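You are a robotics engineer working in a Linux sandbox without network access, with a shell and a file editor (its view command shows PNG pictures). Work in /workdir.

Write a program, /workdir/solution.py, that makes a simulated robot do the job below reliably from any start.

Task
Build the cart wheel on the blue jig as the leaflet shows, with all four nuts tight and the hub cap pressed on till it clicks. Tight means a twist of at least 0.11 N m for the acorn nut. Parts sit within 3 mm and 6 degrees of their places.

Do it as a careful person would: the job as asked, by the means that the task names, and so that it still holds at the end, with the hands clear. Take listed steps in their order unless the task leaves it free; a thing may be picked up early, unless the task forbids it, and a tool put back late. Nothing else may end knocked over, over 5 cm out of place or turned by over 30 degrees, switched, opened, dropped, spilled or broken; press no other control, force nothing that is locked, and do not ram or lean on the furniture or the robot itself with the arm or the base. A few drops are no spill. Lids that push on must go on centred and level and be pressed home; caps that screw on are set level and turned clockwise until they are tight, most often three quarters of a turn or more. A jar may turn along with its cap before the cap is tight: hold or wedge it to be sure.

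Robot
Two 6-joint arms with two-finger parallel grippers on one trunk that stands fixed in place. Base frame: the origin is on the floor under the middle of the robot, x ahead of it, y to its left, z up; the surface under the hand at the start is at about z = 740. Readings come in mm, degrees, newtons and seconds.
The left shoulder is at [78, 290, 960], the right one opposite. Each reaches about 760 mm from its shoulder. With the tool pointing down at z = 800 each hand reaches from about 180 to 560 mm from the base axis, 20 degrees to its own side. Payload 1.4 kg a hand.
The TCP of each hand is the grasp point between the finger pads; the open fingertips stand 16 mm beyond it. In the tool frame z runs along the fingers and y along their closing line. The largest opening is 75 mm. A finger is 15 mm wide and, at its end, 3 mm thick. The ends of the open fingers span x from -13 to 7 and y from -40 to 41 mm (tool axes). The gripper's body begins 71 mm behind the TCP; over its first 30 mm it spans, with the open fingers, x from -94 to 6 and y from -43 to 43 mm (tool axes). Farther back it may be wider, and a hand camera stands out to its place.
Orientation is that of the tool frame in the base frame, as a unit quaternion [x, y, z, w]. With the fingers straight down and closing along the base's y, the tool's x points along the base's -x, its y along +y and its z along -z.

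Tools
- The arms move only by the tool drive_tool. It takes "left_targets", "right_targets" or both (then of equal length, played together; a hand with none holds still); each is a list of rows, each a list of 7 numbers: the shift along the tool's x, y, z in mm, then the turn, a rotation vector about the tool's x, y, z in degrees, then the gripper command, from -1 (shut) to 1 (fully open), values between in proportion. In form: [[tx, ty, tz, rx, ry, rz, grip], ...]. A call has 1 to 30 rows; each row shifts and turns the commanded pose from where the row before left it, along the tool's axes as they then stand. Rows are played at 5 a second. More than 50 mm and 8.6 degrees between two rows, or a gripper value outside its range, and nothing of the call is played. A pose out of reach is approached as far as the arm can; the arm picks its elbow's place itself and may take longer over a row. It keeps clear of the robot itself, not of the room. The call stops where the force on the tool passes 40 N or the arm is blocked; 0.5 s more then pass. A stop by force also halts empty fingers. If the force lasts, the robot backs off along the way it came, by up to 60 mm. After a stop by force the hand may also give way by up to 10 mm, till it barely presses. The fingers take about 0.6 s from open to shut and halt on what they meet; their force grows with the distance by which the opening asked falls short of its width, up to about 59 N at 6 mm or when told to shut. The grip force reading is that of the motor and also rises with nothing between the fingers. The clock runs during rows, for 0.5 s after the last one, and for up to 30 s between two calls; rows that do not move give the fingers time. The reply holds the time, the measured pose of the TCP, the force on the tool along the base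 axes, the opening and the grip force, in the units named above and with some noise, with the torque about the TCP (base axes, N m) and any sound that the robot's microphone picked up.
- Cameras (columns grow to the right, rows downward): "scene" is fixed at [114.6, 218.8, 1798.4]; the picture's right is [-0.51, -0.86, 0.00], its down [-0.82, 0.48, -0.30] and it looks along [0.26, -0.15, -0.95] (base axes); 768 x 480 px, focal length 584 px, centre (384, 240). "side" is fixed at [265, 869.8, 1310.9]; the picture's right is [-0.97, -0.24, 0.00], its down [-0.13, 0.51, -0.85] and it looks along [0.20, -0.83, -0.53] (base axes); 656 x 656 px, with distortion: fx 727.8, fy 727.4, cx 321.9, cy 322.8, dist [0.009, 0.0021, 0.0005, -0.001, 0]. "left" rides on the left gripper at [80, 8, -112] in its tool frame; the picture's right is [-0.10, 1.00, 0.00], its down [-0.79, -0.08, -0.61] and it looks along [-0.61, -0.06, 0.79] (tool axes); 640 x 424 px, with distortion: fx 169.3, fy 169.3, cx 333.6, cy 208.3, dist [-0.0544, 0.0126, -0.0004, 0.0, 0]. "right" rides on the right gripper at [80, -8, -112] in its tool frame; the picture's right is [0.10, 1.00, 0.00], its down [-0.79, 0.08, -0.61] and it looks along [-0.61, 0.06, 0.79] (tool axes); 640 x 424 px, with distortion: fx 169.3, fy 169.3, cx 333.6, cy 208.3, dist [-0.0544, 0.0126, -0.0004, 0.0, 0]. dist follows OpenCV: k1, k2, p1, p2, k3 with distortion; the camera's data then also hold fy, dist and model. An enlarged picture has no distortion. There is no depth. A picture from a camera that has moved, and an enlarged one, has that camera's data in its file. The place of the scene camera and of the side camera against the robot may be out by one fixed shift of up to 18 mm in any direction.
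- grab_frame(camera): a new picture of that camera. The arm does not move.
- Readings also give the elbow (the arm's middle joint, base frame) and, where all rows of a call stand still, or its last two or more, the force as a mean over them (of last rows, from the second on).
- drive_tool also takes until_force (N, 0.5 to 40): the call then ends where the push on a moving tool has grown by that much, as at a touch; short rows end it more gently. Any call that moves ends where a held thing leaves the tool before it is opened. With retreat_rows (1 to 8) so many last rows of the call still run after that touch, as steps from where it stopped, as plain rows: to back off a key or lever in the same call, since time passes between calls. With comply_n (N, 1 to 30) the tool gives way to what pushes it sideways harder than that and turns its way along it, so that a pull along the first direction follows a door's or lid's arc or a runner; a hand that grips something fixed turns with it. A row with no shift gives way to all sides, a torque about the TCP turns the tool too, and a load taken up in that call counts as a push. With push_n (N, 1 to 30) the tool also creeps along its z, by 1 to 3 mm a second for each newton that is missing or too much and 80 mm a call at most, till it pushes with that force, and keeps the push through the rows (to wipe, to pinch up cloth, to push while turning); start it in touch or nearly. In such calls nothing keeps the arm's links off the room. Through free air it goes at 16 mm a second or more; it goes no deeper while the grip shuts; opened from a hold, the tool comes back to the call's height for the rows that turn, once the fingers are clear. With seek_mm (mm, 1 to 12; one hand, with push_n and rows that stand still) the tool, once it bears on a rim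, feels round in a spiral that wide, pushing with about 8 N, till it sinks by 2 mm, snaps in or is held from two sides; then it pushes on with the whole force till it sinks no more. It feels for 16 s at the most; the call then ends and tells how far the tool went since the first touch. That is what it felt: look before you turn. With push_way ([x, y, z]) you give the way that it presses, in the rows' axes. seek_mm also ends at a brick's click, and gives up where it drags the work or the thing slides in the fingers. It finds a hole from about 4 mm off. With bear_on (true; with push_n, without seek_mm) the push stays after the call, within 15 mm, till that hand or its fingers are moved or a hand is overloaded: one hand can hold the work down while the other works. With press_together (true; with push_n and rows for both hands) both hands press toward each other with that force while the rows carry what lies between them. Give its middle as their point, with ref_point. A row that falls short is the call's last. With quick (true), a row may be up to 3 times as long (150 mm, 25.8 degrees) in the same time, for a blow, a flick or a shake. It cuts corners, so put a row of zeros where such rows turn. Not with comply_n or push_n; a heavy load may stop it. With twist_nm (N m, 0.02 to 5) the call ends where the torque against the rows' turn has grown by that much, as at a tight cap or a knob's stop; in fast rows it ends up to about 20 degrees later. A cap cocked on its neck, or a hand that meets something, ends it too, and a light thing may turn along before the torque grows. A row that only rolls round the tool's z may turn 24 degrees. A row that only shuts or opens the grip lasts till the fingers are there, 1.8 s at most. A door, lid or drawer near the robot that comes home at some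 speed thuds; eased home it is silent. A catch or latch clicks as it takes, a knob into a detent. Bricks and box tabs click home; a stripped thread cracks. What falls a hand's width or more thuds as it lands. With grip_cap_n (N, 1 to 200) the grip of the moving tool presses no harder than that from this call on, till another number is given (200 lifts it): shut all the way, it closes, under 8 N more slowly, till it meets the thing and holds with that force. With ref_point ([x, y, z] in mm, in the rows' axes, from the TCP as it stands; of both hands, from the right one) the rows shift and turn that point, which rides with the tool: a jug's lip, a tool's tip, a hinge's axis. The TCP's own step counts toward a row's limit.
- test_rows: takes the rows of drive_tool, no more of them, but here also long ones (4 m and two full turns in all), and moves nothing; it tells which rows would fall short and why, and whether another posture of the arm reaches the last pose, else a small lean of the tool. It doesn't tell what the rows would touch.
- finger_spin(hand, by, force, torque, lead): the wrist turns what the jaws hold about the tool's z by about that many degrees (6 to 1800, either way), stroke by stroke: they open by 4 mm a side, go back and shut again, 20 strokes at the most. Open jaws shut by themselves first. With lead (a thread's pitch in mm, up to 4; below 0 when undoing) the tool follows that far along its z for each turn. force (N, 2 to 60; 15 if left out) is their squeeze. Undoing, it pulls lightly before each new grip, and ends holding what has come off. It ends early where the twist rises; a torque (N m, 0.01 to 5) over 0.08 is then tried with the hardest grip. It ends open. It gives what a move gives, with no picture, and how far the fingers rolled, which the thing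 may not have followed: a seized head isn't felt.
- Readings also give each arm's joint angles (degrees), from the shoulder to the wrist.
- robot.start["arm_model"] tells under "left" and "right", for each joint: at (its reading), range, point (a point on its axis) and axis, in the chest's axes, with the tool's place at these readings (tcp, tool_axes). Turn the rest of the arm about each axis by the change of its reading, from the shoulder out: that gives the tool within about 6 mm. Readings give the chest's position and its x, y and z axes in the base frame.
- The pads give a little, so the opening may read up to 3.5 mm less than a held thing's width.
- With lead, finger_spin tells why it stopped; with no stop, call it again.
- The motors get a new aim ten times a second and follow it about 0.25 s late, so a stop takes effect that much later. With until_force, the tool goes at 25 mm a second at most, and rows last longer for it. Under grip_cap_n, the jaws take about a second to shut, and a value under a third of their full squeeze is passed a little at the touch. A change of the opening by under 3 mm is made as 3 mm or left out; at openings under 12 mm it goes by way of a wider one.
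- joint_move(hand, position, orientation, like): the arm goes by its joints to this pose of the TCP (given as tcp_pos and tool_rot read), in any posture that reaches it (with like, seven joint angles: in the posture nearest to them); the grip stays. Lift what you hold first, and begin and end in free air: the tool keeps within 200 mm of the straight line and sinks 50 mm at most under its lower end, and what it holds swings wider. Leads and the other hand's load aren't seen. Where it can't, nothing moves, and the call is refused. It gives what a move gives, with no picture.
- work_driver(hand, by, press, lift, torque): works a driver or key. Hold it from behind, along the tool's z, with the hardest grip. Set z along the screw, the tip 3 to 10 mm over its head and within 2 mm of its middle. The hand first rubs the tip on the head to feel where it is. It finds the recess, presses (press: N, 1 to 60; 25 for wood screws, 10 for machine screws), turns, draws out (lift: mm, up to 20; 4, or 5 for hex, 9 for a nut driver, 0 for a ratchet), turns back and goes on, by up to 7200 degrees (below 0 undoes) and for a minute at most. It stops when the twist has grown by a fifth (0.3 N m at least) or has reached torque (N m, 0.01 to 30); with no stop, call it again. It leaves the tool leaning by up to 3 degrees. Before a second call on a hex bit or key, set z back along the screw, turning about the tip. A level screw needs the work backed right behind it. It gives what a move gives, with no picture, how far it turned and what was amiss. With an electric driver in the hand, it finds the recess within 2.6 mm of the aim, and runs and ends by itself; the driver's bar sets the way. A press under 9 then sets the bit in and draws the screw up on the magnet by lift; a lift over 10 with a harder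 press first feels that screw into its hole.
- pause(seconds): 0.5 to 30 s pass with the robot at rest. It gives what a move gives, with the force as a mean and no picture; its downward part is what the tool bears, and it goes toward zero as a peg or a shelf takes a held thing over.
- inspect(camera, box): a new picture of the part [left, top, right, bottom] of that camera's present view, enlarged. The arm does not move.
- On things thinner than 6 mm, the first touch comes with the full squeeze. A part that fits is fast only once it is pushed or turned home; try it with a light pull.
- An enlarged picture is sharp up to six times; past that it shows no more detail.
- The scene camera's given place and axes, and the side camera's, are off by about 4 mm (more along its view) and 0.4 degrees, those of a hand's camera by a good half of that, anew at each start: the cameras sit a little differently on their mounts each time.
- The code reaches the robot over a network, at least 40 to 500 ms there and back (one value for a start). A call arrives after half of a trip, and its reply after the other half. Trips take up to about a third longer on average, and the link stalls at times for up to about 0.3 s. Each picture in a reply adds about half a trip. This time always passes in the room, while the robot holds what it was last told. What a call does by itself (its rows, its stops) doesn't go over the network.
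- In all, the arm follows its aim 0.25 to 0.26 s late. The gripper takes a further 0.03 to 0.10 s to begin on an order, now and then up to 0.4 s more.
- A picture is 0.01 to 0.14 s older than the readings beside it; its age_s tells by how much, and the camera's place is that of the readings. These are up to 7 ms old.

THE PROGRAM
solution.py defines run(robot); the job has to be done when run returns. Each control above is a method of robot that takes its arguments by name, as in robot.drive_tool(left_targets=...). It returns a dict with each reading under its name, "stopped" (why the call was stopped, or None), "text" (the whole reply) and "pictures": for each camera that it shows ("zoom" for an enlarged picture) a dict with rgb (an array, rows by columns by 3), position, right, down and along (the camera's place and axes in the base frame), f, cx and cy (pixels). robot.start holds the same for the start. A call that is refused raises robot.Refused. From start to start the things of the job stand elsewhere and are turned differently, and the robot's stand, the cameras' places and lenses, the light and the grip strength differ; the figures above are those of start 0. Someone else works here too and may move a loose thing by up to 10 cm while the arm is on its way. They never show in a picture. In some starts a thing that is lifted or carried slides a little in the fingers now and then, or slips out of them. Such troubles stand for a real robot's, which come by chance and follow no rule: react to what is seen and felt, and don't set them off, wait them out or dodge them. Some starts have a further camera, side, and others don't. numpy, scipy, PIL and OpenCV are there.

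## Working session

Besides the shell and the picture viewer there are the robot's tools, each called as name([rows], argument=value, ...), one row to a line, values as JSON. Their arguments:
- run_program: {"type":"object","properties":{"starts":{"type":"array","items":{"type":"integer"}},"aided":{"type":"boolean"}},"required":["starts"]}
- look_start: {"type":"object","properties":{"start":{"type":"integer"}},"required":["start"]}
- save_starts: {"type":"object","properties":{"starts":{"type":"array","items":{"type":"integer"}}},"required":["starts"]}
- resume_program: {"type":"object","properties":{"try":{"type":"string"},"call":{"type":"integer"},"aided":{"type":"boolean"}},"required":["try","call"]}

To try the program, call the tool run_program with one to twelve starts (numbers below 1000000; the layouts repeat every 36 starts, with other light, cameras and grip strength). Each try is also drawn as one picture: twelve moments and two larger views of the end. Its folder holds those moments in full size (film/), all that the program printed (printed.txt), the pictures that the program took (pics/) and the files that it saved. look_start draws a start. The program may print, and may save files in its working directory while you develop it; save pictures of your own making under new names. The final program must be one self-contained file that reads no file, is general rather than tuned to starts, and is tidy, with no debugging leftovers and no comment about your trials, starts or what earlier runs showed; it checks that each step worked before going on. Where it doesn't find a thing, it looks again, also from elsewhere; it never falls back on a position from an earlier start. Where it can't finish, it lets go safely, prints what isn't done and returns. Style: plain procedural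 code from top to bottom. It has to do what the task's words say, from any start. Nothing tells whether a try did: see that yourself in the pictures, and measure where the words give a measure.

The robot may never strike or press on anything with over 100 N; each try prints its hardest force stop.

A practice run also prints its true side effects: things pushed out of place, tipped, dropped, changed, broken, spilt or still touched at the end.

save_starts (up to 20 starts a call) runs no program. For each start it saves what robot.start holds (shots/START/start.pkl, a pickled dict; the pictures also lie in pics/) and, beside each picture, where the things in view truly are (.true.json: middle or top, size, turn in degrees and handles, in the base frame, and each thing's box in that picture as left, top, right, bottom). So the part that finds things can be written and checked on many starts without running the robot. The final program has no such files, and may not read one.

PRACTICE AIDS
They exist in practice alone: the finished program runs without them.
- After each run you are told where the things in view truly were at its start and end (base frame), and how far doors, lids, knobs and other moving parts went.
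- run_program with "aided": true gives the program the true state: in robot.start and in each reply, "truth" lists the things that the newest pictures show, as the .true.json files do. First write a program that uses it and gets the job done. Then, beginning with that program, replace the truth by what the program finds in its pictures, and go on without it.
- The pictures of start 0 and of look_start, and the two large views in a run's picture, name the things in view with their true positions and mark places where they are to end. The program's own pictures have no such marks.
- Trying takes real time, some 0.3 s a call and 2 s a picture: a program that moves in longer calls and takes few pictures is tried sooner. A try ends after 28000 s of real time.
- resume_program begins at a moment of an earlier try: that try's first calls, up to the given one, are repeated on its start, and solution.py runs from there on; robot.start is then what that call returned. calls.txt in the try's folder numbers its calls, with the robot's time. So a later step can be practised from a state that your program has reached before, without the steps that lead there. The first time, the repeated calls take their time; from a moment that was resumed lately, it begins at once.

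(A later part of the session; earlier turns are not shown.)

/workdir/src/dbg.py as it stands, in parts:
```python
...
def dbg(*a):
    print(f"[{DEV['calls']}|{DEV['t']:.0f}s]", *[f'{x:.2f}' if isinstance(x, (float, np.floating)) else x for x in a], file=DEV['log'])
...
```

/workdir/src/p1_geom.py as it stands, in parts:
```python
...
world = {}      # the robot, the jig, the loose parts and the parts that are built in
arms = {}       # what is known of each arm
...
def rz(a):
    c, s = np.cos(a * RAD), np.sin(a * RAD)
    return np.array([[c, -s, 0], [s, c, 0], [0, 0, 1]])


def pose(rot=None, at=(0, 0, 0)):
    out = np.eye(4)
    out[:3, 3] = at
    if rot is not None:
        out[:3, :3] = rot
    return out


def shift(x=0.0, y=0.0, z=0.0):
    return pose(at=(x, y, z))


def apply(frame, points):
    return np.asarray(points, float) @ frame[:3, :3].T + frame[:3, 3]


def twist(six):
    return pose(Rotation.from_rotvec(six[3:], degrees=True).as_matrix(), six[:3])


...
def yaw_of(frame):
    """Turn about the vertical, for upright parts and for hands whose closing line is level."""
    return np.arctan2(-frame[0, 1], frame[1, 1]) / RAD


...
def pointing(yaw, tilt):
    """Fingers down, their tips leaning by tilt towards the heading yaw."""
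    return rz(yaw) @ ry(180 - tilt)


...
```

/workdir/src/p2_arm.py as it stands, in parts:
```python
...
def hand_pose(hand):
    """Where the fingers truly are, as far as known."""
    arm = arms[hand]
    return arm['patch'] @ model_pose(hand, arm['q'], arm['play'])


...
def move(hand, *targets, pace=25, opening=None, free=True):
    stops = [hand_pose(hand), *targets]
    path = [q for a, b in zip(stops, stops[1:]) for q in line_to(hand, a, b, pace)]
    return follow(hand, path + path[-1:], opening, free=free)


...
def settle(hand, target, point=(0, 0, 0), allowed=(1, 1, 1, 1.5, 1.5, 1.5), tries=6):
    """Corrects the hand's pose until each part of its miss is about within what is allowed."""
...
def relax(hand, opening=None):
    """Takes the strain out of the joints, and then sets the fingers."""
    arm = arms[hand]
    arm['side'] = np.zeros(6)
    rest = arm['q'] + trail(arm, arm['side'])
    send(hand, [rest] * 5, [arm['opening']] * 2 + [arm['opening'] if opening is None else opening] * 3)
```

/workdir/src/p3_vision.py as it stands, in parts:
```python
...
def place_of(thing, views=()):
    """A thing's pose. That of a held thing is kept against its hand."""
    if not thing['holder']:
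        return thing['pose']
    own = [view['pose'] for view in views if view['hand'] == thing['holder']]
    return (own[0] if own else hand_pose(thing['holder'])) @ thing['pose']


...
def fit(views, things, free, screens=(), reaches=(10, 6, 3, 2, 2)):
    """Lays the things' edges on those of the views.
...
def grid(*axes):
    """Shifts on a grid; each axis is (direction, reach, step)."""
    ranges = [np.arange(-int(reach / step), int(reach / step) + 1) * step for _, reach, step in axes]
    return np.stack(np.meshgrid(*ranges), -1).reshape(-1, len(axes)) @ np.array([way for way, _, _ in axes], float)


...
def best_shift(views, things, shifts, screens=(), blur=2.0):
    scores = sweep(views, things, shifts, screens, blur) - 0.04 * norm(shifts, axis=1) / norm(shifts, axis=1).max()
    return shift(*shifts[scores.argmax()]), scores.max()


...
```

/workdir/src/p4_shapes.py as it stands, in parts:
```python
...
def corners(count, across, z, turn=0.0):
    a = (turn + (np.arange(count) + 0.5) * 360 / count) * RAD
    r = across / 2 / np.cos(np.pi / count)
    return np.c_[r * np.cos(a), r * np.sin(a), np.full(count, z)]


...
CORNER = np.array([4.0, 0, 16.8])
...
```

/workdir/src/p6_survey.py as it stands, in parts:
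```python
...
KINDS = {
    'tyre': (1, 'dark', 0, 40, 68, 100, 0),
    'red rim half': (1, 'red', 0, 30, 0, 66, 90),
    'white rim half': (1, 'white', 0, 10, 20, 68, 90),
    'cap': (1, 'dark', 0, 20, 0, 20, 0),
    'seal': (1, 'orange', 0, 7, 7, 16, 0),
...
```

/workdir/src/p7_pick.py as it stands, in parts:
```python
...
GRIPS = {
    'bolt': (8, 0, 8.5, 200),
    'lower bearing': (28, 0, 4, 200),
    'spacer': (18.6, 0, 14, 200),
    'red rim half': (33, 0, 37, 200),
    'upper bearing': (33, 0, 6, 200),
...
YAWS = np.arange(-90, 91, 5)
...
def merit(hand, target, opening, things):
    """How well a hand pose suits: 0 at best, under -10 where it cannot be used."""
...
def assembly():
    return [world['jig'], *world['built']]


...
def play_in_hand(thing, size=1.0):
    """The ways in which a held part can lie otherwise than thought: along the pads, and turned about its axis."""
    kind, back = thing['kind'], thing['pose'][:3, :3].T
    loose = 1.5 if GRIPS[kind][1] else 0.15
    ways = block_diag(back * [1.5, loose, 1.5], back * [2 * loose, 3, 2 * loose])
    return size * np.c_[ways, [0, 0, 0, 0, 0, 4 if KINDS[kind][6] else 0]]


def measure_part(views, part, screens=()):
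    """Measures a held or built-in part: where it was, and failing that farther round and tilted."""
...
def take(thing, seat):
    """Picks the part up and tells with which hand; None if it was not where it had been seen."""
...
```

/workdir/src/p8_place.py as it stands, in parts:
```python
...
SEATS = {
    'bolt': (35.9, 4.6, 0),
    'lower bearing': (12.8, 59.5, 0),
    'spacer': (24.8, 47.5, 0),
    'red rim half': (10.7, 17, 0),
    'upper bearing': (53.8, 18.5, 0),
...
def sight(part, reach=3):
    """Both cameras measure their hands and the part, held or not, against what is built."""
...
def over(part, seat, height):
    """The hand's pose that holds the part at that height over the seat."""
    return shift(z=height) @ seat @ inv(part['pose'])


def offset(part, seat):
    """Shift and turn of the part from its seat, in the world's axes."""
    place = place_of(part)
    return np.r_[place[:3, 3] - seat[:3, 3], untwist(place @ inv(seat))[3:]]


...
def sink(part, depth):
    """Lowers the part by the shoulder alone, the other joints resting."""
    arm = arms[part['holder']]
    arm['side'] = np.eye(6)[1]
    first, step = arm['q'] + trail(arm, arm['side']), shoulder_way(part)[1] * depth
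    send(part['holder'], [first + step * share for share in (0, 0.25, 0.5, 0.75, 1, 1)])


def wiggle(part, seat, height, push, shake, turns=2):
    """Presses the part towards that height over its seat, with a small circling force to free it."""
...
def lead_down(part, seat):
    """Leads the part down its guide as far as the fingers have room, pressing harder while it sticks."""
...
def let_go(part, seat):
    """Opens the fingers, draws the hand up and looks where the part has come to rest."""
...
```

```bash
cd /workdir && cat src/p7_pick.py src/p8_place.py src/dbg.py dev/steps.py
```

```text
# ---------------------------------------------------------------- taking a part

# kind: width between the pads, distance of their middle from the axis, height of the fingers' lowest corner, squeeze
GRIPS = {
    'bolt': (8, 0, 8.5, 200),
    'lower bearing': (28, 0, 4, 200),
    'spacer': (18.6, 0, 14, 200),
    'red rim half': (33, 0, 37, 200),
    'upper bearing': (33, 0, 6, 200),
    'tyre': (40, 83, 20, 200),
    'white rim half': (10, 65, 7, 200),
    'washer': (18.5, 0, -1.5, 200),
    'nut': (13.9, 0, 4.5, 200),
    'seal': (32, 0, 2, 20),
    'cap': (39.4, 0, 13, 30),
}
YAWS = np.arange(-90, 91, 5)


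def grasp_at(kind, place, yaw, tilt, side=0):
    """The hand's pose that holds a part at that place."""
    _, aside, height, _ = GRIPS[kind]
    corner = place[:3, 3] + rz(yaw) @ [-3, side * aside, height]
    return pose(pointing(yaw, tilt), corner) @ shift(*-CORNER)


def merit(hand, target, opening, things):
    """How well a hand pose suits: 0 at best, under -10 where it cannot be used."""
    q = joints_for(hand, target)
    room = min((q - LOWEST).min(), (HIGHEST - q).min())
    if room < 1:
        return -99.0
    points = apply(target, hand_points(hand, opening))
    high = points[:, 2] > points[:, 2].min() + 22
    tips, body = clearance(points[~high], things), clearance(points[high], things)
    across = -(SIDE[hand] * (points[:, 1] - world['jig']['pose'][1, 3])).min()
    return (1.2 * min(room - 9, 0) + 0.1 * min(room - 25, 0) + 0.5 * min(tips - 5, 0) + 8 * min(tips - 0.5, 0)
            + min(body - 12, 0) + 0.15 * min(110 - across, 0) - 0.03 * abs(q[4] - 90) - 0.01 * abs(q[5]))


def choose_grasp(thing, seat, hands=tuple(SIDE)):
    """The hand, and its yaw, tilt and side, that suit best both where the part lies and at its seat."""
    kind, place = thing['kind'], thing['pose']
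    seat = shift(z=SEATS[kind][2]) @ seat
    width, aside = GRIPS[kind][:2]
    symmetry = KINDS[kind][6]
    around = [other for other in everything() if other is not thing]
    best = (-np.inf,)
    for hand, tilt, side in itertools.product(hands, range(12, 50, 6), (1, -1) if aside else (0,)):
        yaws = YAWS if kind != 'nut' else wrap(yaw_of(place) + 30, 60) + np.arange(-60, 61, 60)
        here = np.array([merit(hand, grasp_at(kind, place, yaw, tilt, side), width + 14, around) for yaw in yaws])
        if here.max() < best[0]:
            continue
        there = np.array([merit(hand, grasp_at(kind, seat, yaw, tilt, side), width + 10, assembly()) for yaw in YAWS])
        for yaw, score in zip(yaws, here):
            fitting = abs(wrap(YAWS - yaw_of(seat) - yaw + yaw_of(place), symmetry or 5)) < 2.6
            score += there[fitting | (kind == 'nut')].max() - 0.05 * tilt
            best = max(best, (score, hand, yaw, tilt, side))
    dbg('grasp', kind, best)  #D
    if best[0] < -45:
        raise Trouble(f'no hand can take the {kind}')
    return best[1:]


def assembly():
    return [world['jig'], *world['built']]


def find_again(hand, thing, reach, rise, turn=None):
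    """Measures a loose part against the hand. It is known to stand on the table, which corrects the hand's height."""
    foot, face, _, outer, _ = KINDS[thing['kind']][2:]
    view = look(hand, apply(thing['pose'], (0, 0, (face - foot) * 0.6)), 2.4 * outer + 2 * reach + 22)
    trial = dict(thing)
    if not view or locate([view], trial, reach, [t for t in everything() if t is not thing], turn, rise) < 0.45:
        dbg('find_again failed', trial.get('match'))  #D
        return False
    x, y, z = trial['pose'][:3, 3]
    dbg('find_again', thing['kind'], trial['match'], trial['count'], untwist(inv(thing['pose']) @ trial['pose']))  #D
    arms[hand]['patch'] = shift(z=TABLE + foot - z) @ arms[hand]['patch']
    thing['pose'] = pose(rz(yaw_of(trial['pose'])), (x, y, TABLE + foot))
    return True


def play_in_hand(thing, size=1.0):
    """The ways in which a held part can lie otherwise than thought: along the pads, and turned about its axis."""
    kind, back = thing['kind'], thing['pose'][:3, :3].T
    loose = 1.5 if GRIPS[kind][1] else 0.15
    ways = block_diag(back * [1.5, loose, 1.5], back * [2 * loose, 3, 2 * loose])
    return size * np.c_[ways, [0, 0, 0, 0, 0, 4 if KINDS[kind][6] else 0]]


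def measure_part(views, part, screens=()):
    """Measures a held or built-in part: where it was, and failing that farther round and tilted."""
    start, hand = part['pose'], part['holder']
    place = place_of(part, views)
    axes = (place @ inv(start))[:3, [0, 2]].T if hand else np.eye(3)
    pivot = apply(inv(start), CORNER * [0, 0, 0.7]) if hand else np.zeros(3)
    spread = play_in_hand(part) if hand else [1, 1, 1.5, 2, 2, 4 if KINDS[part['kind']][6] else 0]
    tries = []
    for reach, tilts in ((2.4, [0]), (9, [0, 4, -4, 8, -8, 14, -14, 22, -22] if hand else [0])):
        shifts, trials = grid(*((way, reach, reach / (6 if reach < 3 else 15)) for way in axes)), []
        for tilt in tilts:
            part['pose'] = start @ shift(*pivot) @ twist(np.r_[0, 0, 0, start[1, :3] * tilt]) @ shift(*-pivot)
            step_by, score = best_shift(views, [part], shifts, screens)
            trials.append((score - abs(tilt) / 400, start @ inv(place) @ step_by @ place_of(part, views)))
        part['pose'] = max(trials, key=lambda trial: trial[0])[1]
        fit(views, [part], [(part, spread)], screens, reaches=(6, 4, 3, 2, 2))
        tries.append((part['match'], part['pose']))
        if part['match'] > 0.55:
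            break
    part['match'], best = max(tries, key=lambda trial: trial[0])
    part['pose'] = best if part['match'] > 0.4 else start
    return part['match'] > 0.4


def take(thing, seat):
    """Picks the part up and tells with which hand; None if it was not where it had been seen."""
    kind = thing['kind']
    width, _, height, squeeze = GRIPS[kind]
    hand, yaw, tilt, side = choose_grasp(thing, seat)
    arm, top = arms[hand], max(tube[5] for tube in thing['shape']['tubes'])
    travel(hand, shift(z=top - height + 35) @ grasp_at(kind, thing['pose'], yaw, tilt, side), min(width + 30, 75))
    if not find_again(hand, thing, 14, 13):
        return None
    _, yaw, tilt, side = choose_grasp(thing, seat, (hand,))
    for above, reach, allowed in ((top - height + 8, 6, 2.5), (4, 3, 1.2)):
        target = shift(z=above) @ grasp_at(kind, thing['pose'], yaw, tilt, side)
        move(hand, target, pace=10, opening=width + 16)
        settle(hand, target, CORNER, (allowed, allowed, 2, 2, 2, 2), 3)
        if not find_again(hand, thing, reach, reach, 5):
            return None
    target = grasp_at(kind, thing['pose'], yaw, tilt, side)
    settle(hand, target, CORNER, (1.2, 1.2, 0.7, 1.5, 1.5, 1.5))
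    dbg('at grasp', miss_of(hand, target, CORNER))  #D
    set_fingers(hand, 0, 5, grip_cap_n=squeeze)
    dbg('closed', arm['width'], miss_of(hand, target, CORNER), arm['force'])  #D
    world['loose'] = [other for other in world['loose'] if other is not thing]
    thing.update(holder=hand, pose=inv(hand_pose(hand)) @ thing['pose'])
    thing['pose'][1, 3] = -side * GRIPS[kind][1]
    arm['held'] = thing
    move(hand, shift(z=25) @ hand_pose(hand), pace=8)
    view = look(hand, place_of(thing)[:3, 3], 2.4 * KINDS[kind][5] + 30)
    before = thing['pose']  #D
    measure_part([view], thing)
    dbg('in hand', arm['width'], thing['match'], thing['count'], untwist(inv(before) @ thing['pose']))  #D
    return hand


# ---------------------------------------------------------------- setting a part in

# kind: height of its seat on the jig, height over the seat at which it meets its guide, and to which it is led
SEATS = {
    'bolt': (35.9, 4.6, 0),
    'lower bearing': (12.8, 59.5, 0),
    'spacer': (24.8, 47.5, 0),
    'red rim half': (10.7, 17, 0),
    'upper bearing': (53.8, 18.5, 0),
    'tyre': (12.7, 31, 13),
    'white rim half': (44, 22, 5),
    'washer': (47, 11, 4),
    'nut': (50, 8, 7),
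    'seal': (65.8, 6.5, 0),
    'cap': (50, 24, 10),
}


def adopt(view):
    """Takes the view's measured pose for that of its hand."""
    arm = arms[view['hand']]
    arm['patch'] = view['pose'] @ inv(model_pose(view['hand'], arm['q'], arm['play']))


def watch(hand):
    """Sets the hand's camera to look at the jig from the side."""
    spot = world['jig']['pose'][:3, 3] + [-10, 200 * SIDE[hand], 128]
    target = within_reach(hand, spot, heading(hand, spot), 25)
    if norm(untwist(inv(target) @ hand_pose(hand))) > 20:
        travel(hand, target, 0)


def sight(part, reach=3):
    """Both cameras measure their hands and the part, held or not, against what is built."""
    fixed, size = [thing for thing in assembly() if thing is not part], KINDS[part['kind']][5]
    covered = any(thing['kind'] == 'red rim half' for thing in fixed)
    span = 2.2 * size + 110 if size > 50 else 150 if covered else 115
    views = [view for view in (look(hand, apply(place_of(part), (0, 0, -3)), span) for hand in SIDE) if view]
    for view in views:
        align(view, fixed, place_of(part)[:3, 3], reach, [part])
    fit(views, fixed, [(view, [2, 2, 2, 0.5, 0.5, 0.5]) for view in views], [part])
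    before = part['pose']  #D
    was = [hand_pose(v['hand']) for v in views]  #D
    for view in views:
        adopt(view)
    found = measure_part(views, part, fixed)
    dbg('sight', DEV['fits'], [(t['kind'][:3], round(t['match'], 2), t['count']) for t in (*fixed, part) if t['count'] > 100 or t is part], untwist(inv(before) @ part['pose']), *[untwist(inv(w) @ v['pose'])[:3] for w, v in zip(was, views)])  #D
    return found


def turned_seat(part, seat):
    """The seat, turned to that one of its equal positions which suits the holding hand best."""
    kind = part['kind']
    seats = [seat @ pose(rz(yaw)) for yaw in range(0, 360, 5 if kind == 'nut' else KINDS[kind][6] or 5)]
    return max(seats, key=lambda turned: merit(part['holder'], over(part, turned, SEATS[kind][2]),
                                               GRIPS[kind][0] + 10, assembly()))


def over(part, seat, height):
    """The hand's pose that holds the part at that height over the seat."""
    return shift(z=height) @ seat @ inv(part['pose'])


def offset(part, seat):
    """Shift and turn of the part from its seat, in the world's axes."""
    place = place_of(part)
    return np.r_[place[:3, 3] - seat[:3, 3], untwist(place @ inv(seat))[3:]]


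def shoulder_way(part):
    """The part's shift for each mm that the shoulder alone lowers it, and the joints' turn for that."""
    column = jacobian(part['holder'], arms[part['holder']]['q'], place_of(part)[:3, 3])[:3, 1]
    return column / -column[2], np.eye(6)[1] / -column[2]


def line_up(part, seat, entry):
    """Corrects the hand until the part would meet its guide, if the shoulder alone lowered it."""
    kind = part['kind']
    lean = 1.2 if KINDS[kind][5] > 50 else 2.5
    allowed = np.array([0.7, 0.7, 1.5, lean, lean, {0: 9, 60: 2.2, 90: 0.8}[KINDS[kind][6] * (kind != 'nut')]])
    for nudges in (3, 3, 2, 0):
        sight(part, 3)
        for count in range(nudges + 1):
            miss = offset(part, seat)
            gap = miss[2] - entry
            miss[:3] = *(miss[:3] + shoulder_way(part)[0] * gap)[:2], gap - np.clip(gap, 2, 6)
            good = norm(miss / allowed) < 1.5
            if good or count == nudges:
                break
            nudge(part['holder'], -miss, part['pose'][:3, 3], allowed)
        dbg('   line', count, gap, miss)  #D
        if good and count == 0:
            return


def sink(part, depth):
    """Lowers the part by the shoulder alone, the other joints resting."""
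    arm = arms[part['holder']]
    arm['side'] = np.eye(6)[1]
    first, step = arm['q'] + trail(arm, arm['side']), shoulder_way(part)[1] * depth
    send(part['holder'], [first + step * share for share in (0, 0.25, 0.5, 0.75, 1, 1)])


def wiggle(part, seat, height, push, shake, turns=2):
    """Presses the part towards that height over its seat, with a small circling force to free it."""
    hand, point = part['holder'], place_of(part)[:3, 3]
    arm, miss, step = arms[hand], offset(part, seat), np.zeros(6)
    wish = -np.r_[1.3 * miss[:2], np.clip(miss[2] - height, 0, 10), miss[3:]]
    rows = jacobian(hand, arm['q'], point)
    if push > 2 or turns == 1:
        step = np.linalg.solve(rows, wish * [0.3, 0.3, 1, 0.5, 0.5, 0])
    else:
        step[[1, 3, 4]] = np.linalg.solve(rows[:3, [1, 3, 4]], wish[:3])
    arm['side'] = np.eye(6)[1] + np.clip(step, -1, 1) * [0, 0, 1, 0, 0, 0]
    middle = arm['q'] + step + trail(arm, arm['side'])
    send(hand, [middle + bend(hand, point, rz(60 * k) @ [shake * share, 0, -push])
                for k, share in enumerate([0, 0.7, *[1] * (6 * turns - 3), 0.7, 0.4, 0])])


def enter(part, seat):
    """Brings the part onto its guide, with another try wherever it comes to rest beside it."""
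    entry = SEATS[part['kind']][1]
    for _ in range(8):
        move(part['holder'], over(part, seat, entry + 5), pace=6, free=offset(part, seat)[2] > entry + 3)
        line_up(part, seat, entry)
        sink(part, offset(part, seat)[2] - entry + 5)
        for shake in (1, 2, 0):
            sight(part)
            miss = offset(part, seat)
            dbg('   enter', miss, arms[part['holder']]['force'])  #D
            if miss[2] < entry - 2.5 and norm(miss[:2]) < 3:
                return
            if shake == 0 or norm(miss[:2]) > 2.6:
                break
            wiggle(part, seat, entry - 5, 2, shake)
    raise Trouble(f"the {part['kind']} does not go into its place")


def lead_down(part, seat):
    """Leads the part down its guide as far as the fingers have room, pressing harder while it sticks."""
    height, push = SEATS[part['kind']][2], 1
    while push < 34:
        before = offset(part, seat)[2]
        if before < height + 0.8:
            sight(part)
            before = offset(part, seat)[2]
            if before < height + 0.8:
                return
        wiggle(part, seat, height - 2, push, 1, 1)
        dbg('   lead', push, offset(part, seat), arms[part['holder']]['force'])  #D
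        if before - offset(part, seat)[2] < 4:
            push += 3
    sight(part)
    dbg('   led', offset(part, seat), arms[part['holder']]['force'])  #D


def let_go(part, seat):
    """Opens the fingers, draws the hand up and looks where the part has come to rest."""
    hand = part['holder']
    relax(hand, GRIPS[part['kind']][0] + 12)
    part.update(holder=None, pose=seat)
    arms[hand]['held'] = None
    world['built'].append(part)
    move(hand, shift(z=35) @ hand_pose(hand), pace=8)
    sight(part)
    dbg('RESTS', part['kind'], offset(part, seat), part['match'])  #D


def fetch(kind, seat):
    """Takes a part of that kind and holds it over its seat, the other hand watching."""
    for _ in range(4):
        parts = [thing for thing in world['loose'] if thing['kind'] == kind]
        if not parts:
            survey(wanted=kind)
            continue
        part = min(parts, key=lambda thing: norm(thing['pose'][:2, 3] - seat[:2, 3]))
        if take(part, seat):
            watch(OTHER[part['holder']])
            seat = turned_seat(part, seat)
            travel(part['holder'], over(part, seat, max(SEATS[kind][1] + 18, PIN_TOP + 12 - SEATS[kind][0])))
            sight(part, 8)
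            return part, seat
        world['loose'] = [thing for thing in world['loose'] if thing is not part]
        survey(part['pose'][:3, 3], kind)
    raise Trouble(f'the {kind} could not be taken')


def seat_for(kind, stud=(0, 0)):
    return world['jig']['pose'] @ pose(rz(30 if kind == 'bolt' else 0), (*stud, SEATS[kind][0]))


def build_in(kind, stud=(0, 0)):
    part, seat = fetch(kind, seat_for(kind, stud))
    enter(part, seat)
    lead_down(part, seat)
    let_go(part, seat)

# ---------------------------------------------------------------- DEV
import pickle, time, os, copy
np.set_printoptions(precision=2, suppress=True, linewidth=200)
DEV = dict(calls=0, pics=0, fits=0, t=0, log=open('log.txt', 'a', buffering=1), t0=time.time())
def dbg(*a):
    print(f"[{DEV['calls']}|{DEV['t']:.0f}s]", *[f'{x:.2f}' if isinstance(x, (float, np.floating)) else x for x in a], file=DEV['log'])
class Spy:
    def __init__(s, r): s.r = r; s.start = r.start
    def __getattr__(s, name):
        def call(**kw):
            out = getattr(s.r, name)(**kw); DEV['calls'] += 1; DEV['t'] = out.get('time', DEV['t'])
            if name in ('inspect', 'grab_frame'): DEV['pics'] += 1
            else:
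                DEV['reply'] = out
                for l in out['text'].split('\n'):
                    if not l.startswith(('time', 'left_', 'right_', 'chest', 'left joints', 'right joints')): dbg('   >>', l[:300])
            if 'truth' in out: DEV['truth'] = out['truth']
            return out
        return call
_picture_of, _fit = picture_of, fit
def picture_of(hand, box):
    v = _picture_of(hand, box); v['n'] = DEV['pics']; v['call'] = DEV['calls']; return v
def lite(x):
    if isinstance(x, dict) and 'rgb' in x: return {k: copy.deepcopy(v) for k, v in x.items() if k not in ('rgb', 'slopes', 'fingers')}
    return {k: copy.deepcopy(v) for k, v in x.items() if k != 'shape'}
def keep(tag, views, things=(), **more):
    with open('views.pkl', 'ab') as f:
        pickle.dump(dict(tag=tag, views=[lite(v) for v in views if v], things=[lite(t) for t in things], mounts={h: arms[h]['mount'] for h in arms}, **more), f)
def fit(views, things, free, screens=(), **kw):
    allt = [*things, *screens]; items = [*views, *allt]
    pre = [lite(x) for x in items]
    _fit(views, things, free, screens, **kw)
    DEV['fits'] += 1
    keep('fit', views, allt, n=len(things), pre=pre, free=[([x is i for x in items].index(True), s) for i, s in free], kw=kw, call=DEV['calls'], id=DEV['fits'])
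def checkpoint(name):
    w = {k: v for k, v in world.items() if k != 'robot'}
    pickle.dump((w, arms, DEV['calls']), open(f'state_{name}.pkl', 'wb')); dbg('CHECKPOINT', name, f"real {time.time()-DEV['t0']:.0f} cpu {time.process_time():.0f}")
def restore(robot, path):
    w, a, DEV['calls'] = pickle.load(open(path, 'rb')); world.update(w, robot=robot); arms.update(a)
    for t in [world['jig'], *world['loose'], *world['built'], *[x['held'] for x in arms.values() if x['held']]]: t['shape'] = SHAPES[t['kind']]
STEPS=[*[('bolt',s) for s in STUDS],('lower bearing',),('spacer',),('red rim half',),('upper bearing',),('tyre',),('white rim half',),*[('washer',s) for s in STUDS],*[('nut',s) for s in STUDS],('seal',),('cap',)]
def run(robot):
    if FROM: restore(Spy(robot),f'/workdir/runs/{FROM}.pkl')
    else:
        wake(Spy(robot)); get_ready(); checkpoint('cal')
        survey(); dbg('missing',missing()); checkpoint('0')
    try:
        for i in range(len(world['built']),UPTO):
            dbg('STEP',i,STEPS[i]);build_in(*STEPS[i]);checkpoint(str(i+1))
    except Trouble as e: dbg('TROUBLE',e)
```

```bash
cd /workdir && W=220 ./lg 019_start8 | tail -42; ls runs/019_start8 runs/019_start8/film; cat dev/fits.py; ls dev
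```

```text
[365|471s] lead 7 [-2.38 -0.15 7.15 0.55 0.26 0.2] [0. -1.2 11.6]
[366|474s] lead 10 [-3.53 0.58 6.22 0.58 0.44 0.32] [-3.3 -3.5 14.4]
[367|476s] lead 13 [-4.09 1.3 5.53 0.64 0.58 0.37] [1.1 0.3 19.1]
[368|478s] lead 16 [-4.66 1.24 4.12 0.68 0.69 0.46] [-3. -3.9 19.1]
[369|480s] lead 19 [-4.89 2.36 -8.32 0.52 1.21 0.77] [2.1 0.9 20.5]
[371|480s] sight 55 [('jig', 0.5, 345), ('red', 0.5, 331)] [1.72 0.35 6.16 0.27 -1.69 -1.24] [0.51 0.4 0.07] [-2.77 -2.85 -1.13]
[375|486s] sight 57 [('jig', 0.9, 269), ('red', 0.93, 358)] [0.01 -0.1 0.05 -0.12 -0.06 -2.04] [-0.37 0.07 0.3] [2.27 0.92 0.34]
[375|486s] RESTS red rim half [0.01 -0.1 0.05 -0.12 -0.06 -2.04] 0.93
[375|486s] CHECKPOINT 7 real 262 cpu 14
[375|486s] STEP 7 ('upper bearing',)
[375|486s] grasp upper bearing ((-2.17851669242864), 'left', (20), 24, 0)
[377|491s] find_again upper bearing 0.95 248 [-0.22 -0.46 1.16 0.38 0.03 -0.]
[377|491s] grasp upper bearing ((-1.2848826058071015), 'left', (20), 24, 0)
[379|493s] find_again upper bearing 0.94 279 [0.94 -0.45 0.46 0.5 -0.04 0.]
[381|495s] find_again upper bearing 0.95 298 [-0.09 -0.07 -0.02 0.55 -0.04 -0.]
[383|497s] at grasp [-0.39 -0.05 -0.56 -0.02 -0.22 -0.33]
[384|499s] closed 31.10 [-0.05 0.16 -0.53 0.01 -0.31 -0.38] [-0.2 1. 0.1]
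[386|501s] in hand 31.10 0.92 271 [0.41 0.1 0.12 0.4 -0.34 -0.]
[390|510s] sight 63 [('red', 0.89, 263), ('upp', 0.85, 212)] [-0.89 -0.26 0.63 -0.05 0.23 -0.] [-1.92 0.05 -0.51] [-2.87 2.1 -3.01]
[393|513s] sight 65 [('red', 0.88, 287), ('upp', 0.89, 210)] [0.09 0.07 -0.09 0.1 -0.14 0.] [0.31 -0.79 -0.24] [-0.67 -0.07 0.68]
[396|517s] line 3 5.59 [-0.38 -0.12 0. -0.39 -0.59 3.86]
[398|517s] sight 67 [('red', 0.89, 285), ('upp', 0.88, 212)] [-0.02 -0. 0.03 -0.01 0.15 -0.] [0.62 0.75 0.37] [-0.2 -0.13 -0.02]
[398|517s] line 0 5.01 [-0.4 0.7 0. -0.15 -0.4 3.72]
[401|520s] sight 69 [('red', 0.86, 299), ('upp', 0.88, 212)] [0.17 0.08 -0.14 0.12 -0.13 0.] [-0.38 0.24 -0.77] [-0.03 -0. 0.29]
[401|520s] enter [-0.44 0.68 16.11 0.23 0.06 3.62] [-6.8 4.2 2.3]
[404|524s] sight 71 [('red', 0.88, 299), ('upp', 0.87, 212)] [-0.01 -0.01 0.04 0.11 -0.05 0.] [-0.45 -0.06 -0.08] [0.07 -0.22 0.02]
[404|524s] enter [-0.32 0.57 16.01 0.3 -0.05 3.59] [-4.7 3.7 3.7]
[407|528s] sight 73 [('red', 0.85, 299), ('upp', 0.85, 213)] [-0.02 -0.01 0. 0.05 0.09 -0.] [-0.03 -0.11 0.09] [-0.03 -0.08 0.07]
[407|528s] enter [-0.15 0.46 15.52 0.45 -0.06 3.62] [-3. 1.7 3.5]
[408|531s] lead 1 [0.15 -0.08 13.12 0.27 -0.32 3.68] [2.2 -0.5 7.8]
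[409|534s] lead 4 [0.07 0.43 9.63 0.31 -0.41 3.69] [-1.6 0.3 10.2]
[410|536s] lead 7 [-0.27 0.97 8.69 0.43 -0.4 3.66] [-0.7 -0.3 13.2]
[411|538s] lead 10 [-0.25 1.43 4.02 0.7 -0.4 3.65] [-1.2 0.6 15.1]
[412|540s] lead 10 [-0.19 1.51 3.95 0.69 -0.43 3.63] [0.9 -0.9 17.7]
[413|543s] lead 13 [-0.46 1.99 3.46 0.83 -0.41 3.6] [-0.3 -0.4 19.]
[414|545s] lead 16 [-1.17 2.85 2.84 1.03 -0.31 3.56] [0.3 0.2 20.8]
[415|547s] lead 19 [-3.05 3.98 0.96 1.23 0.05 3.64] [-0.9 0.1 25.2]
[416|550s] lead 22 [-3.49 4.58 0.52 1.43 0.07 3.6] [-0.2 -0.7 27.3]
[418|550s] sight 75 [('red', 0.57, 294), ('upp', 0.82, 124)] [1.7 0.6 -1.11 0.14 -0.26 0.] [-2.61 -2.95 0.7] [0.15 0.35 -0.45]
[422|555s] sight 77 [('red', 0.89, 320), ('upp', 0.74, 207)] [2.08 1.08 3.81 0.72 -1.07 -0.] [3.25 2.82 -0.15] [0.03 -0.3 0.07]
[422|555s] RESTS upper bearing [2.21 -0.77 3.81 -0.28 -1.26 -0.] 0.74
[422|555s] CHECKPOINT 8 real 373 cpu 18
runs/019_start8:
calls.txt
film
film.png
log.txt
pics
printed.txt
solution.py
state_5.pkl
state_6.pkl
state_7.pkl
state_8.pkl
views.pkl

runs/019_start8/film:
00_303s.png
01_319s.png
02_339s.png
03_358s.png
04_378s.png
05_401s.png
06_446s.png
07_471s.png
08_496s.png
09_524s.png
10_553s.png
11_555s.png
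# fits.py run id id ... : draws the views of those fits (negative = from the end)
exec(open('dev/off.py').read())
R=records(sys.argv[1],'fit');ims=[];k=float(os.environ.get('K',1))
for a in sys.argv[2:]:
    pre=a.endswith('p');i=int(a.rstrip('p'));r=R[i] if i<0 else [r for r in R if r['id']==i][0]
    V,T=revive(r,pre)
    for v in V: ims.append(draw(v,[] if os.environ.get('RAW') else T[:r['n']],V,T[r['n']:],k=k,gamma=float(os.environ.get('G',1)))[::-1,::-1].copy());cv2.putText(ims[-1],f"{r['id']} {v['hand']}",(3,16),0,.55,(0,255,255),1)
sheet(ims,'v/a.png',int(os.environ.get('C',2)),int(os.environ.get('W',640)))
basic.py
dims.py
e10.py
e11.py
e2.py
e3.py
e4.py
e5.py
e6.py
e7.py
e8.py
e9.py
fits.py
kin.py
m1.py
m10.py
m2.py
m3.py
m4.py
m5.py
m6.py
m7.py
m8.py
m9.py
off.py
plot.py
poses1.pkl
poses13.pkl
poses15.pkl
poses3.pkl
show.py
steps.py
vis.py
```

```bash
cd /workdir && RAW=1 W=800 python dev/fits.py 019_start8 75 77
```

```text
(no output)
```

View /workdir/v/a.png

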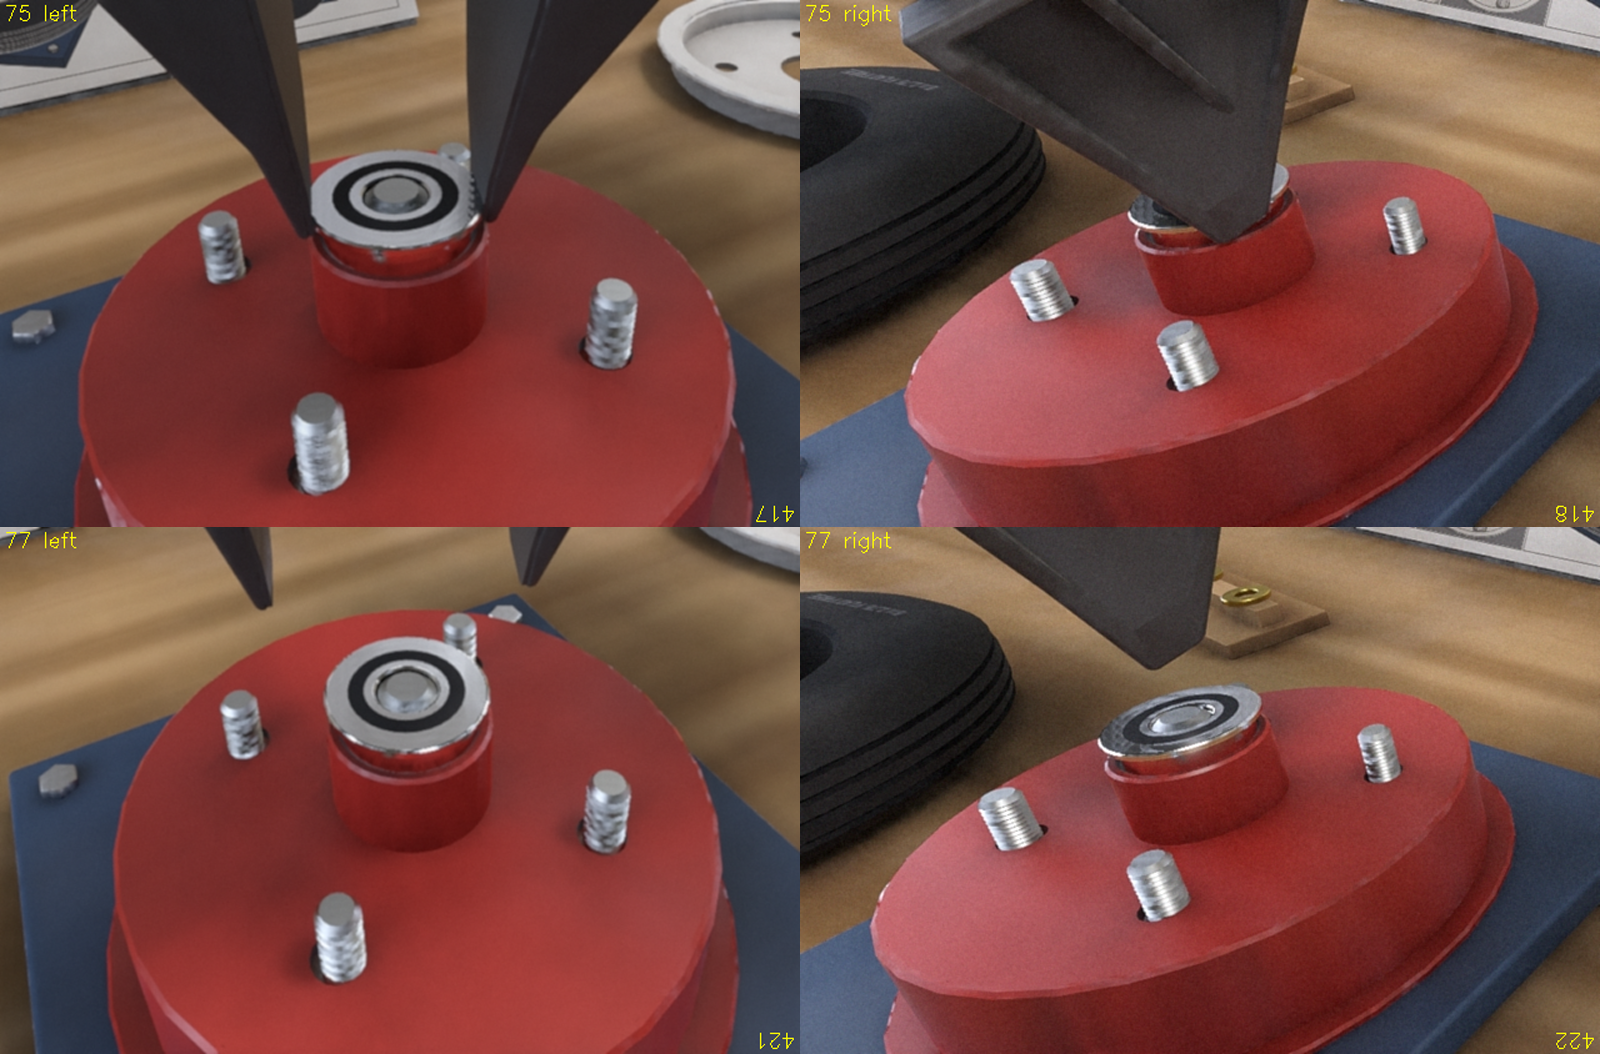

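```bash
cd /workdir && python - <<'E'
import re
p='src/p8_place.py'; s=open(p).read()
s=s.replace("'upper bearing': (53.8, 18.5, 0),","'upper bearing': (53.8, 18.5, 7),")
s=s.replace("'white rim half': (44, 22, 5),","'white rim half': (43.2, 22.3, 6),").replace("'washer': (47, 11, 4),","'washer': (45.8, 12.3, 4),")
old=s[s.index("def let_go"):s.index("def fetch")]
new='''def let_go(part, seat):
    """Opens the fingers, draws the hand up and looks where the part has come to rest."""
    hand = part['holder']
    relax(hand, GRIPS[part['kind']][0] + 12)
    part.update(holder=None, pose=seat, seat=seat)
    arms[hand]['held'] = None
    world['built'].append(part)
    move(hand, shift(z=35) @ hand_pose(hand), pace=8)
    sight(part)
    dbg('RESTS', part['kind'], offset(part, seat), part['match'])  #D


def press(hand, part, spot, opening, force):
    """Presses on a spot of the part with the fingertips."""
    goal = pose(at=spot)
    target = max((pose(pointing(yaw, tilt), spot) @ shift(*-CORNER) for yaw in YAWS for tilt in range(12, 50, 6)),
                 key=lambda p: merit(hand, shift(z=3) @ p, opening, assembly()) + 3 * abs(p[2, 2]))
    tip = {'holder': hand, 'pose': inv(target) @ goal}
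    move(hand, over(tip, goal, max(offset(tip, goal)[2], 20)), over(tip, goal, 8), pace=10, opening=opening)
    sight(part)
    settle(hand, over(tip, goal, 4), CORNER, (0.9, 0.9, 2, 3, 3, 5))
    sink(tip, offset(tip, goal)[2] + 2)
    for push in np.linspace(0, force, 5)[1:]:
        wiggle(tip, goal, -3, push, 1, 1)
        dbg('   press', push, offset(tip, goal), arms[hand]['force'])  #D
    relax(hand)
    move(hand, shift(z=30) @ hand_pose(hand), pace=8)
    sight(part)
    dbg('PRESSED', part['kind'], offset(part, part['seat']), part['match'])  #D


def seated(part):
    miss = offset(part, part['seat'])
    return part['match'] > 0.4 and norm(miss[:2]) < 2.5 and miss[2] < 1 and norm(miss[3:5]) < 4


def press_home(hand, part):
    """Presses a part that has stopped short of its seat, on its highest side if it is wide."""
    radius, top, opening = PRESSES[part['kind']]
    for force in (20, 28, 32, 32):
        if seated(part):
            return
        spots = apply(part['pose'], corners(12, 2 * radius, top))
        press(hand, part, spots[spots[:, 2].argmax()], opening, force)


'''
s=s.replace(old,new)
s=s.replace('''

def adopt(view):''','''
# kind: radius and height at which the fingertips press on it, and their opening
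PRESSES = {
    'upper bearing': (0, 12, 17),
    'tyre': (83, 41, 0),
    'white rim half': (65, 14.6, 0),
    'seal': (0, 7, 17),
    'cap': (0, 30.2, 8),
}


def adopt(view):''')
s=s.replace('''    lead_down(part, seat)
    let_go(part, seat)
''','''    lead_down(part, seat)
    hand = part['holder']
    let_go(part, seat)
    if kind in PRESSES:
        press_home(hand, part)
''')
open(p,'w').write(s)
p='src/p7_pick.py'; s=open(p).read()
old=s[s.index("def measure_part"):s.index("def take(")]
new='''def measure_held(views, part, screens=()):
    """Measures a held part: where it was, and failing that farther round and tilted."""
    start, place = part['pose'], place_of(part, views)
    axes = (place @ inv(start))[:3, [0, 2]].T
    pivot = apply(inv(start), CORNER * [0, 0, 0.7])
    tries = []
    for reach, tilts in ((2.4, [0]), (9, [0, 4, -4, 8, -8, 14, -14, 22, -22])):
        shifts, trials = grid(*((way, reach, reach / (6 if reach < 3 else 15)) for way in axes)), []
        for tilt in tilts:
            part['pose'] = start @ shift(*pivot) @ twist(np.r_[0, 0, 0, start[1, :3] * tilt]) @ shift(*-pivot)
            step_by, score = best_shift(views, [part], shifts, screens)
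            trials.append((score - abs(tilt) / 400, start @ inv(place) @ step_by @ place_of(part, views)))
        part['pose'] = max(trials, key=lambda trial: trial[0])[1]
        fit(views, [part], [(part, play_in_hand(part))], screens, reaches=(6, 4, 3, 2, 2))
        tries.append((part['match'], part['pose']))
        if part['match'] > 0.55:
            break
    part['match'], best = max(tries, key=lambda trial: trial[0])
    part['pose'] = best if part['match'] > 0.4 else start
    return part['match'] > 0.4


def measure_built(views, part, screens):
    """Measures a part that has been set in, and rests anywhere on the way to its seat."""
    kind, start = part['kind'], part['pose']
    reach = SEATS[kind][1] / 2 + 2
    shifts = grid(((1, 0, 0), 0.8, 0.8), ((0, 1, 0), 0.8, 0.8), ((0, 0, 1), reach, 0.6)) + [0, 0, reach - 2]
    part['pose'] = part['seat'] @ pose(rz(yaw_of(start) - yaw_of(part['seat'])))
    part['pose'] = best_shift(views, [part], shifts, screens)[0] @ part['pose']
    fit(views, [part], [(part, [1, 1, 1.5, 2, 2, 4 if KINDS[kind][6] else 0])], screens, reaches=(6, 4, 3, 2, 2))
    if part['match'] < 0.4:
        part['pose'] = start
    return part['match'] > 0.4


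'''
s=s.replace(old,new).replace("measure_part([view], thing)","measure_held([view], thing)")
open(p,'w').write(s)
p='src/p8_place.py'; s=open(p).read()
s=s.replace("found = measure_part(views, part, fixed)","found = (measure_held if part['holder'] else measure_built)(views, part, fixed)")
open(p,'w').write(s)
E
./st 10 019_start8/state_7
```

```text
call 375
```

resume_program(try="019_start8", call=375)

```text
start 8: the program ran to its end; ended at 747 s after 217 calls; force stops 0; side effects: none; picture: runs/020_start8/film.png
truly, at the start (base frame, mm): 
truly, at the end (base frame, mm): red rim half middle [510.0, 25.0, 778.0], turned -91.0 degrees; white rim half middle [505.0, -104.0, 779.0], turned 75.0 degrees; ribbed cart tire middle [510.0, 26.0, 776.0], turned -93.0 degrees; flanged bearing middle [510.0, 25.0, 760.0], turned -142.0 degrees; flanged bearing middle [510.0, 25.0, 801.0], turned -38.0 degrees; brass spacer middle [510.0, 25.0, 780.0], turned -120.0 degrees; orange dust seal middle [355.0, -344.0, 744.0], turned -58.0 degrees; rim bolt middle [538.0, 53.0, 788.0], turned -31.0 degrees; yellow zinc washer middle [654.0, 331.0, 758.0], turned -98.0 degrees; rim bolt middle [482.0, 53.0, 788.0], turned -87.0 degrees; yellow zinc washer middle [648.0, 290.0, 758.0], turned -98.0 degrees; rim bolt middle [539.0, -3.0, 788.0], turned -90.0 degrees; yellow zinc washer middle [642.0, 248.0, 758.0], turned -98.0 degrees; rim bolt middle [482.0, -3.0, 788.0], turned -90.0 degrees; yellow zinc washer middle [636.0, 206.0, 758.0], turned -98.0 degrees; acorn nut middle [411.0, -379.0, 751.0], turned 7.0 degrees
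```

```bash
cd /workdir; W=200 ./lg 020_start8 | grep -v "sight" | tail -70
```

```text
[402|523s] lead 1 [-0.05 0.18 12.4 0.16 -0.57 2.97] [1.9 -0.2 7.9]
[403|525s] lead 4 [0.09 0.52 11.27 0.26 -0.57 2.94] [-4. 2.6 8.9]
[404|527s] lead 7 [-0. 1.01 9.7 0.4 -0.53 2.96] [-2.1 1.5 10.9]
[405|530s] lead 10 [-0.25 1.68 7.86 0.6 -0.46 3.] [-2.3 0.7 14.]
[406|532s] lead 13 [-0.55 2.18 7.34 0.78 -0.31 3.02] [-0.8 0.7 16.9]
[409|535s] lead 16 [-0.08 0.96 4.76 0.93 -0.05 2.87] [-0.1 0.6 20.2]
[415|540s] RESTS upper bearing [-0.03 0.21 5.44 0.67 0.07 -0.] 0.93
[421|549s] press 5.00 [-0.86 0.34 -0.21 1.17 -0.12 -1.53] [0.4 -0.9 10.3]
[422|552s] press 10.00 [-1.44 1.04 -3.15 1.29 -0.09 -1.47] [-2. 1.5 13.6]
[423|554s] press 15.00 [-1.91 1.86 -6.06 1.56 0.09 -1.49] [-1.4 -0.3 18.7]
[424|556s] press 20.00 [-4.24 3.86 -8.39 1.97 0.54 -1.52] [-2.6 2.3 24.]
[428|560s] PRESSED upper bearing [-0.08 0.23 0.4 0. -0.37 -0.] 0.92
[428|560s] CHECKPOINT 8 real 294 cpu 5
[428|560s] STEP 8 ('tyre',)
[428|560s] grasp tyre ((-2.233427142927366), 'left', (10), 12, 1)
[430|567s] find_again tyre 0.59 214 [1.04 0.49 -0.52 0.66 0.06 -0.]
[430|567s] grasp tyre ((-2.2024852484701403), 'left', (10), 12, 1)
[432|570s] find_again tyre 0.56 204 [0.39 -0.5 0.68 0.13 0.04 0.]
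[436|574s] find_again tyre 0.66 178 [0.63 -0.28 0.07 -0.13 -0.27 -0.]
[441|580s] at grasp [0.24 0.49 0.7 0.74 0.04 0.07]
[442|582s] closed 41.20 [0.09 0.54 0.69 0.75 0.06 0.2] [-1.1 -0.3 -0.8]
[444|584s] in hand 41.00 0.63 179 [1.11 0.65 -1.03 0.09 -1.07 0.]
[453|596s] line 3 -0.02 [-0.02 2.17 -2.02 0.23 0.29 -1.3]
[458|600s] line 3 0.05 [-0.85 -0.06 -1.95 -0.7 -0.63 -1.56]
[462|604s] line 2 -0.43 [0.31 2.05 -2.43 -0.05 -0.25 1.7]
[464|604s] line 0 -1.60 [0.99 2.86 -3.6 0.37 -0.44 1.78]
[467|607s] enter [-0.12 0.92 18.94 0.06 -0.11 1.81] [-6.5 0.8 -3.2]
[468|610s] lead 1 [-1.41 1.4 9.46 0.19 0.18 1.8] [2.9 -0.5 3.7]
[474|614s] RESTS tyre [-0.52 -0.7 -0.62 0.33 -0.61 0.] 0.73
[474|614s] CHECKPOINT 9 real 377 cpu 11
[474|614s] STEP 9 ('white rim half',)
[474|614s] grasp white rim half ((-2.389522724508767), 'right', (-15), 12, -1)
[476|620s] find_again white rim half 0.87 286 [-5.39 -0.59 -11.44 -0.06 1.35 -0.37]
[476|620s] grasp white rim half ((-2.1794664565176833), 'right', (-10), 12, -1)
[479|627s] find_again white rim half 0.81 282 [1.01 1.63 -0.13 -0.57 0.66 0.25]
[484|632s] find_again white rim half 0.76 273 [-1.02 0.29 -1.49 -0.53 0.77 -0.16]
[490|638s] at grasp [-3.13 -0.12 -1.91 -0.15 1.02 -0.08]
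[491|640s] closed 8.30 [-2.68 0.06 -2.04 -0.07 0.91 -0.25] [-6.2 0.1 0.2]
[493|642s] in hand 7.80 0.23 257 [-0. -0. 0. 0. 0. -0.]
[498|654s] >> stopped in row 11 (right hand): the held thing left the tool; the commanded pose is now the measured one
[503|659s] line 3 -0.83 [-1.5 1.29 -2.83 -0.45 -0.3 -0.23]
[508|663s] line 3 0.71 [-1.51 2.06 -1.29 0.08 -0.55 0.23]
[512|667s] line 2 1.04 [-1.71 2.1 -0.96 0.12 -0.56 0.13]
[514|667s] line 0 1.48 [-0.97 2.6 -0.52 0.13 -0.65 0.09]
[517|670s] enter [-5.59 1.79 16.16 -0.04 -0.08 0.27] [-1.1 -1.1 2.5]
[523|677s] line 3 3.47 [-1.41 2.14 0. 0.08 -0.26 0.27]
[528|681s] line 3 3.08 [0.44 3.29 0. 0.44 -1.13 0.38]
[531|683s] line 1 2.20 [0.01 -0.7 0. 0.26 -0.8 0.06]
[533|683s] line 0 3.10 [0.73 -0.16 0. 0.31 -1.04 0.03]
[536|686s] enter [-4.19 -2.69 14.57 -0.3 0.35 0.19] [-7.1 -4.4 2.8]
[541|692s] line 2 -0.12 [-0.05 0.22 -2.12 -0.21 0. 0.03]
[546|696s] line 3 -0.89 [-1.04 -0.81 -2.89 -0.16 0.04 -0.33]
[550|700s] line 2 0.40 [-0.83 0.04 -1.6 -0.08 -0.21 -0.51]
[552|700s] line 0 0.73 [-1.4 -0.1 -1.27 -0.13 -0.46 -0.62]
[555|702s] enter [-3.33 -1.21 13.94 -0.65 0.73 -0.56] [0. -0.2 2.9]
[561|709s] line 3 2.62 [-2.31 0.32 0. -0.3 -0.1 0.07]
[564|711s] line 1 0.80 [0.28 0.64 -1.2 -0.09 -0.8 0.06]
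[566|711s] line 0 1.56 [-0.28 0.35 -0.44 -0.13 -0.87 -0.08]
[569|714s] enter [-2.65 -0.94 15.4 -0.64 -0.08 -0.06] [-0.3 -0.8 2.9]
[570|718s] lead 1 [-2.7 1.4 7.68 -0.19 -0.08 0.08] [-0.6 -1.1 7.4]
[571|720s] lead 1 [-2.43 1.63 7.86 -0.16 -0.14 0.09] [0. 0.4 6.6]
[572|722s] lead 4 [-2.9 2.03 6.85 -0.24 -0.05 0.29] [-1.1 -0.5 8.6]
[573|724s] lead 7 [-4.08 2.77 4.77 -0.4 0.22 0.4] [-2.5 -0.8 11.9]
[576|728s] lead 10 [-4.32 3.5 2.57 -0.03 0.95 0.56] [1.9 0.5 17.7]
[579|731s] lead 10 [-2.68 4.36 7.29 0.37 0.45 0.66] [4.2 2. 18.8]
[580|734s] lead 13 [-4.24 4.33 5.93 0.24 0.64 0.75] [1.4 0.7 20.4]
[583|737s] lead 16 [-3.91 3.86 6.69 0.03 0.39 0.87] [0.5 0.1 23.]
[586|740s] lead 19 [-3.19 3.82 6.38 -0.28 0.11 0.98] [1.1 2.2 26.5]
[592|746s] RESTS white rim half [1.16 0.77 -2.26 -0.75 0.53 0.13] 0.44
[592|746s] CHECKPOINT 10 real 598 cpu 32
```

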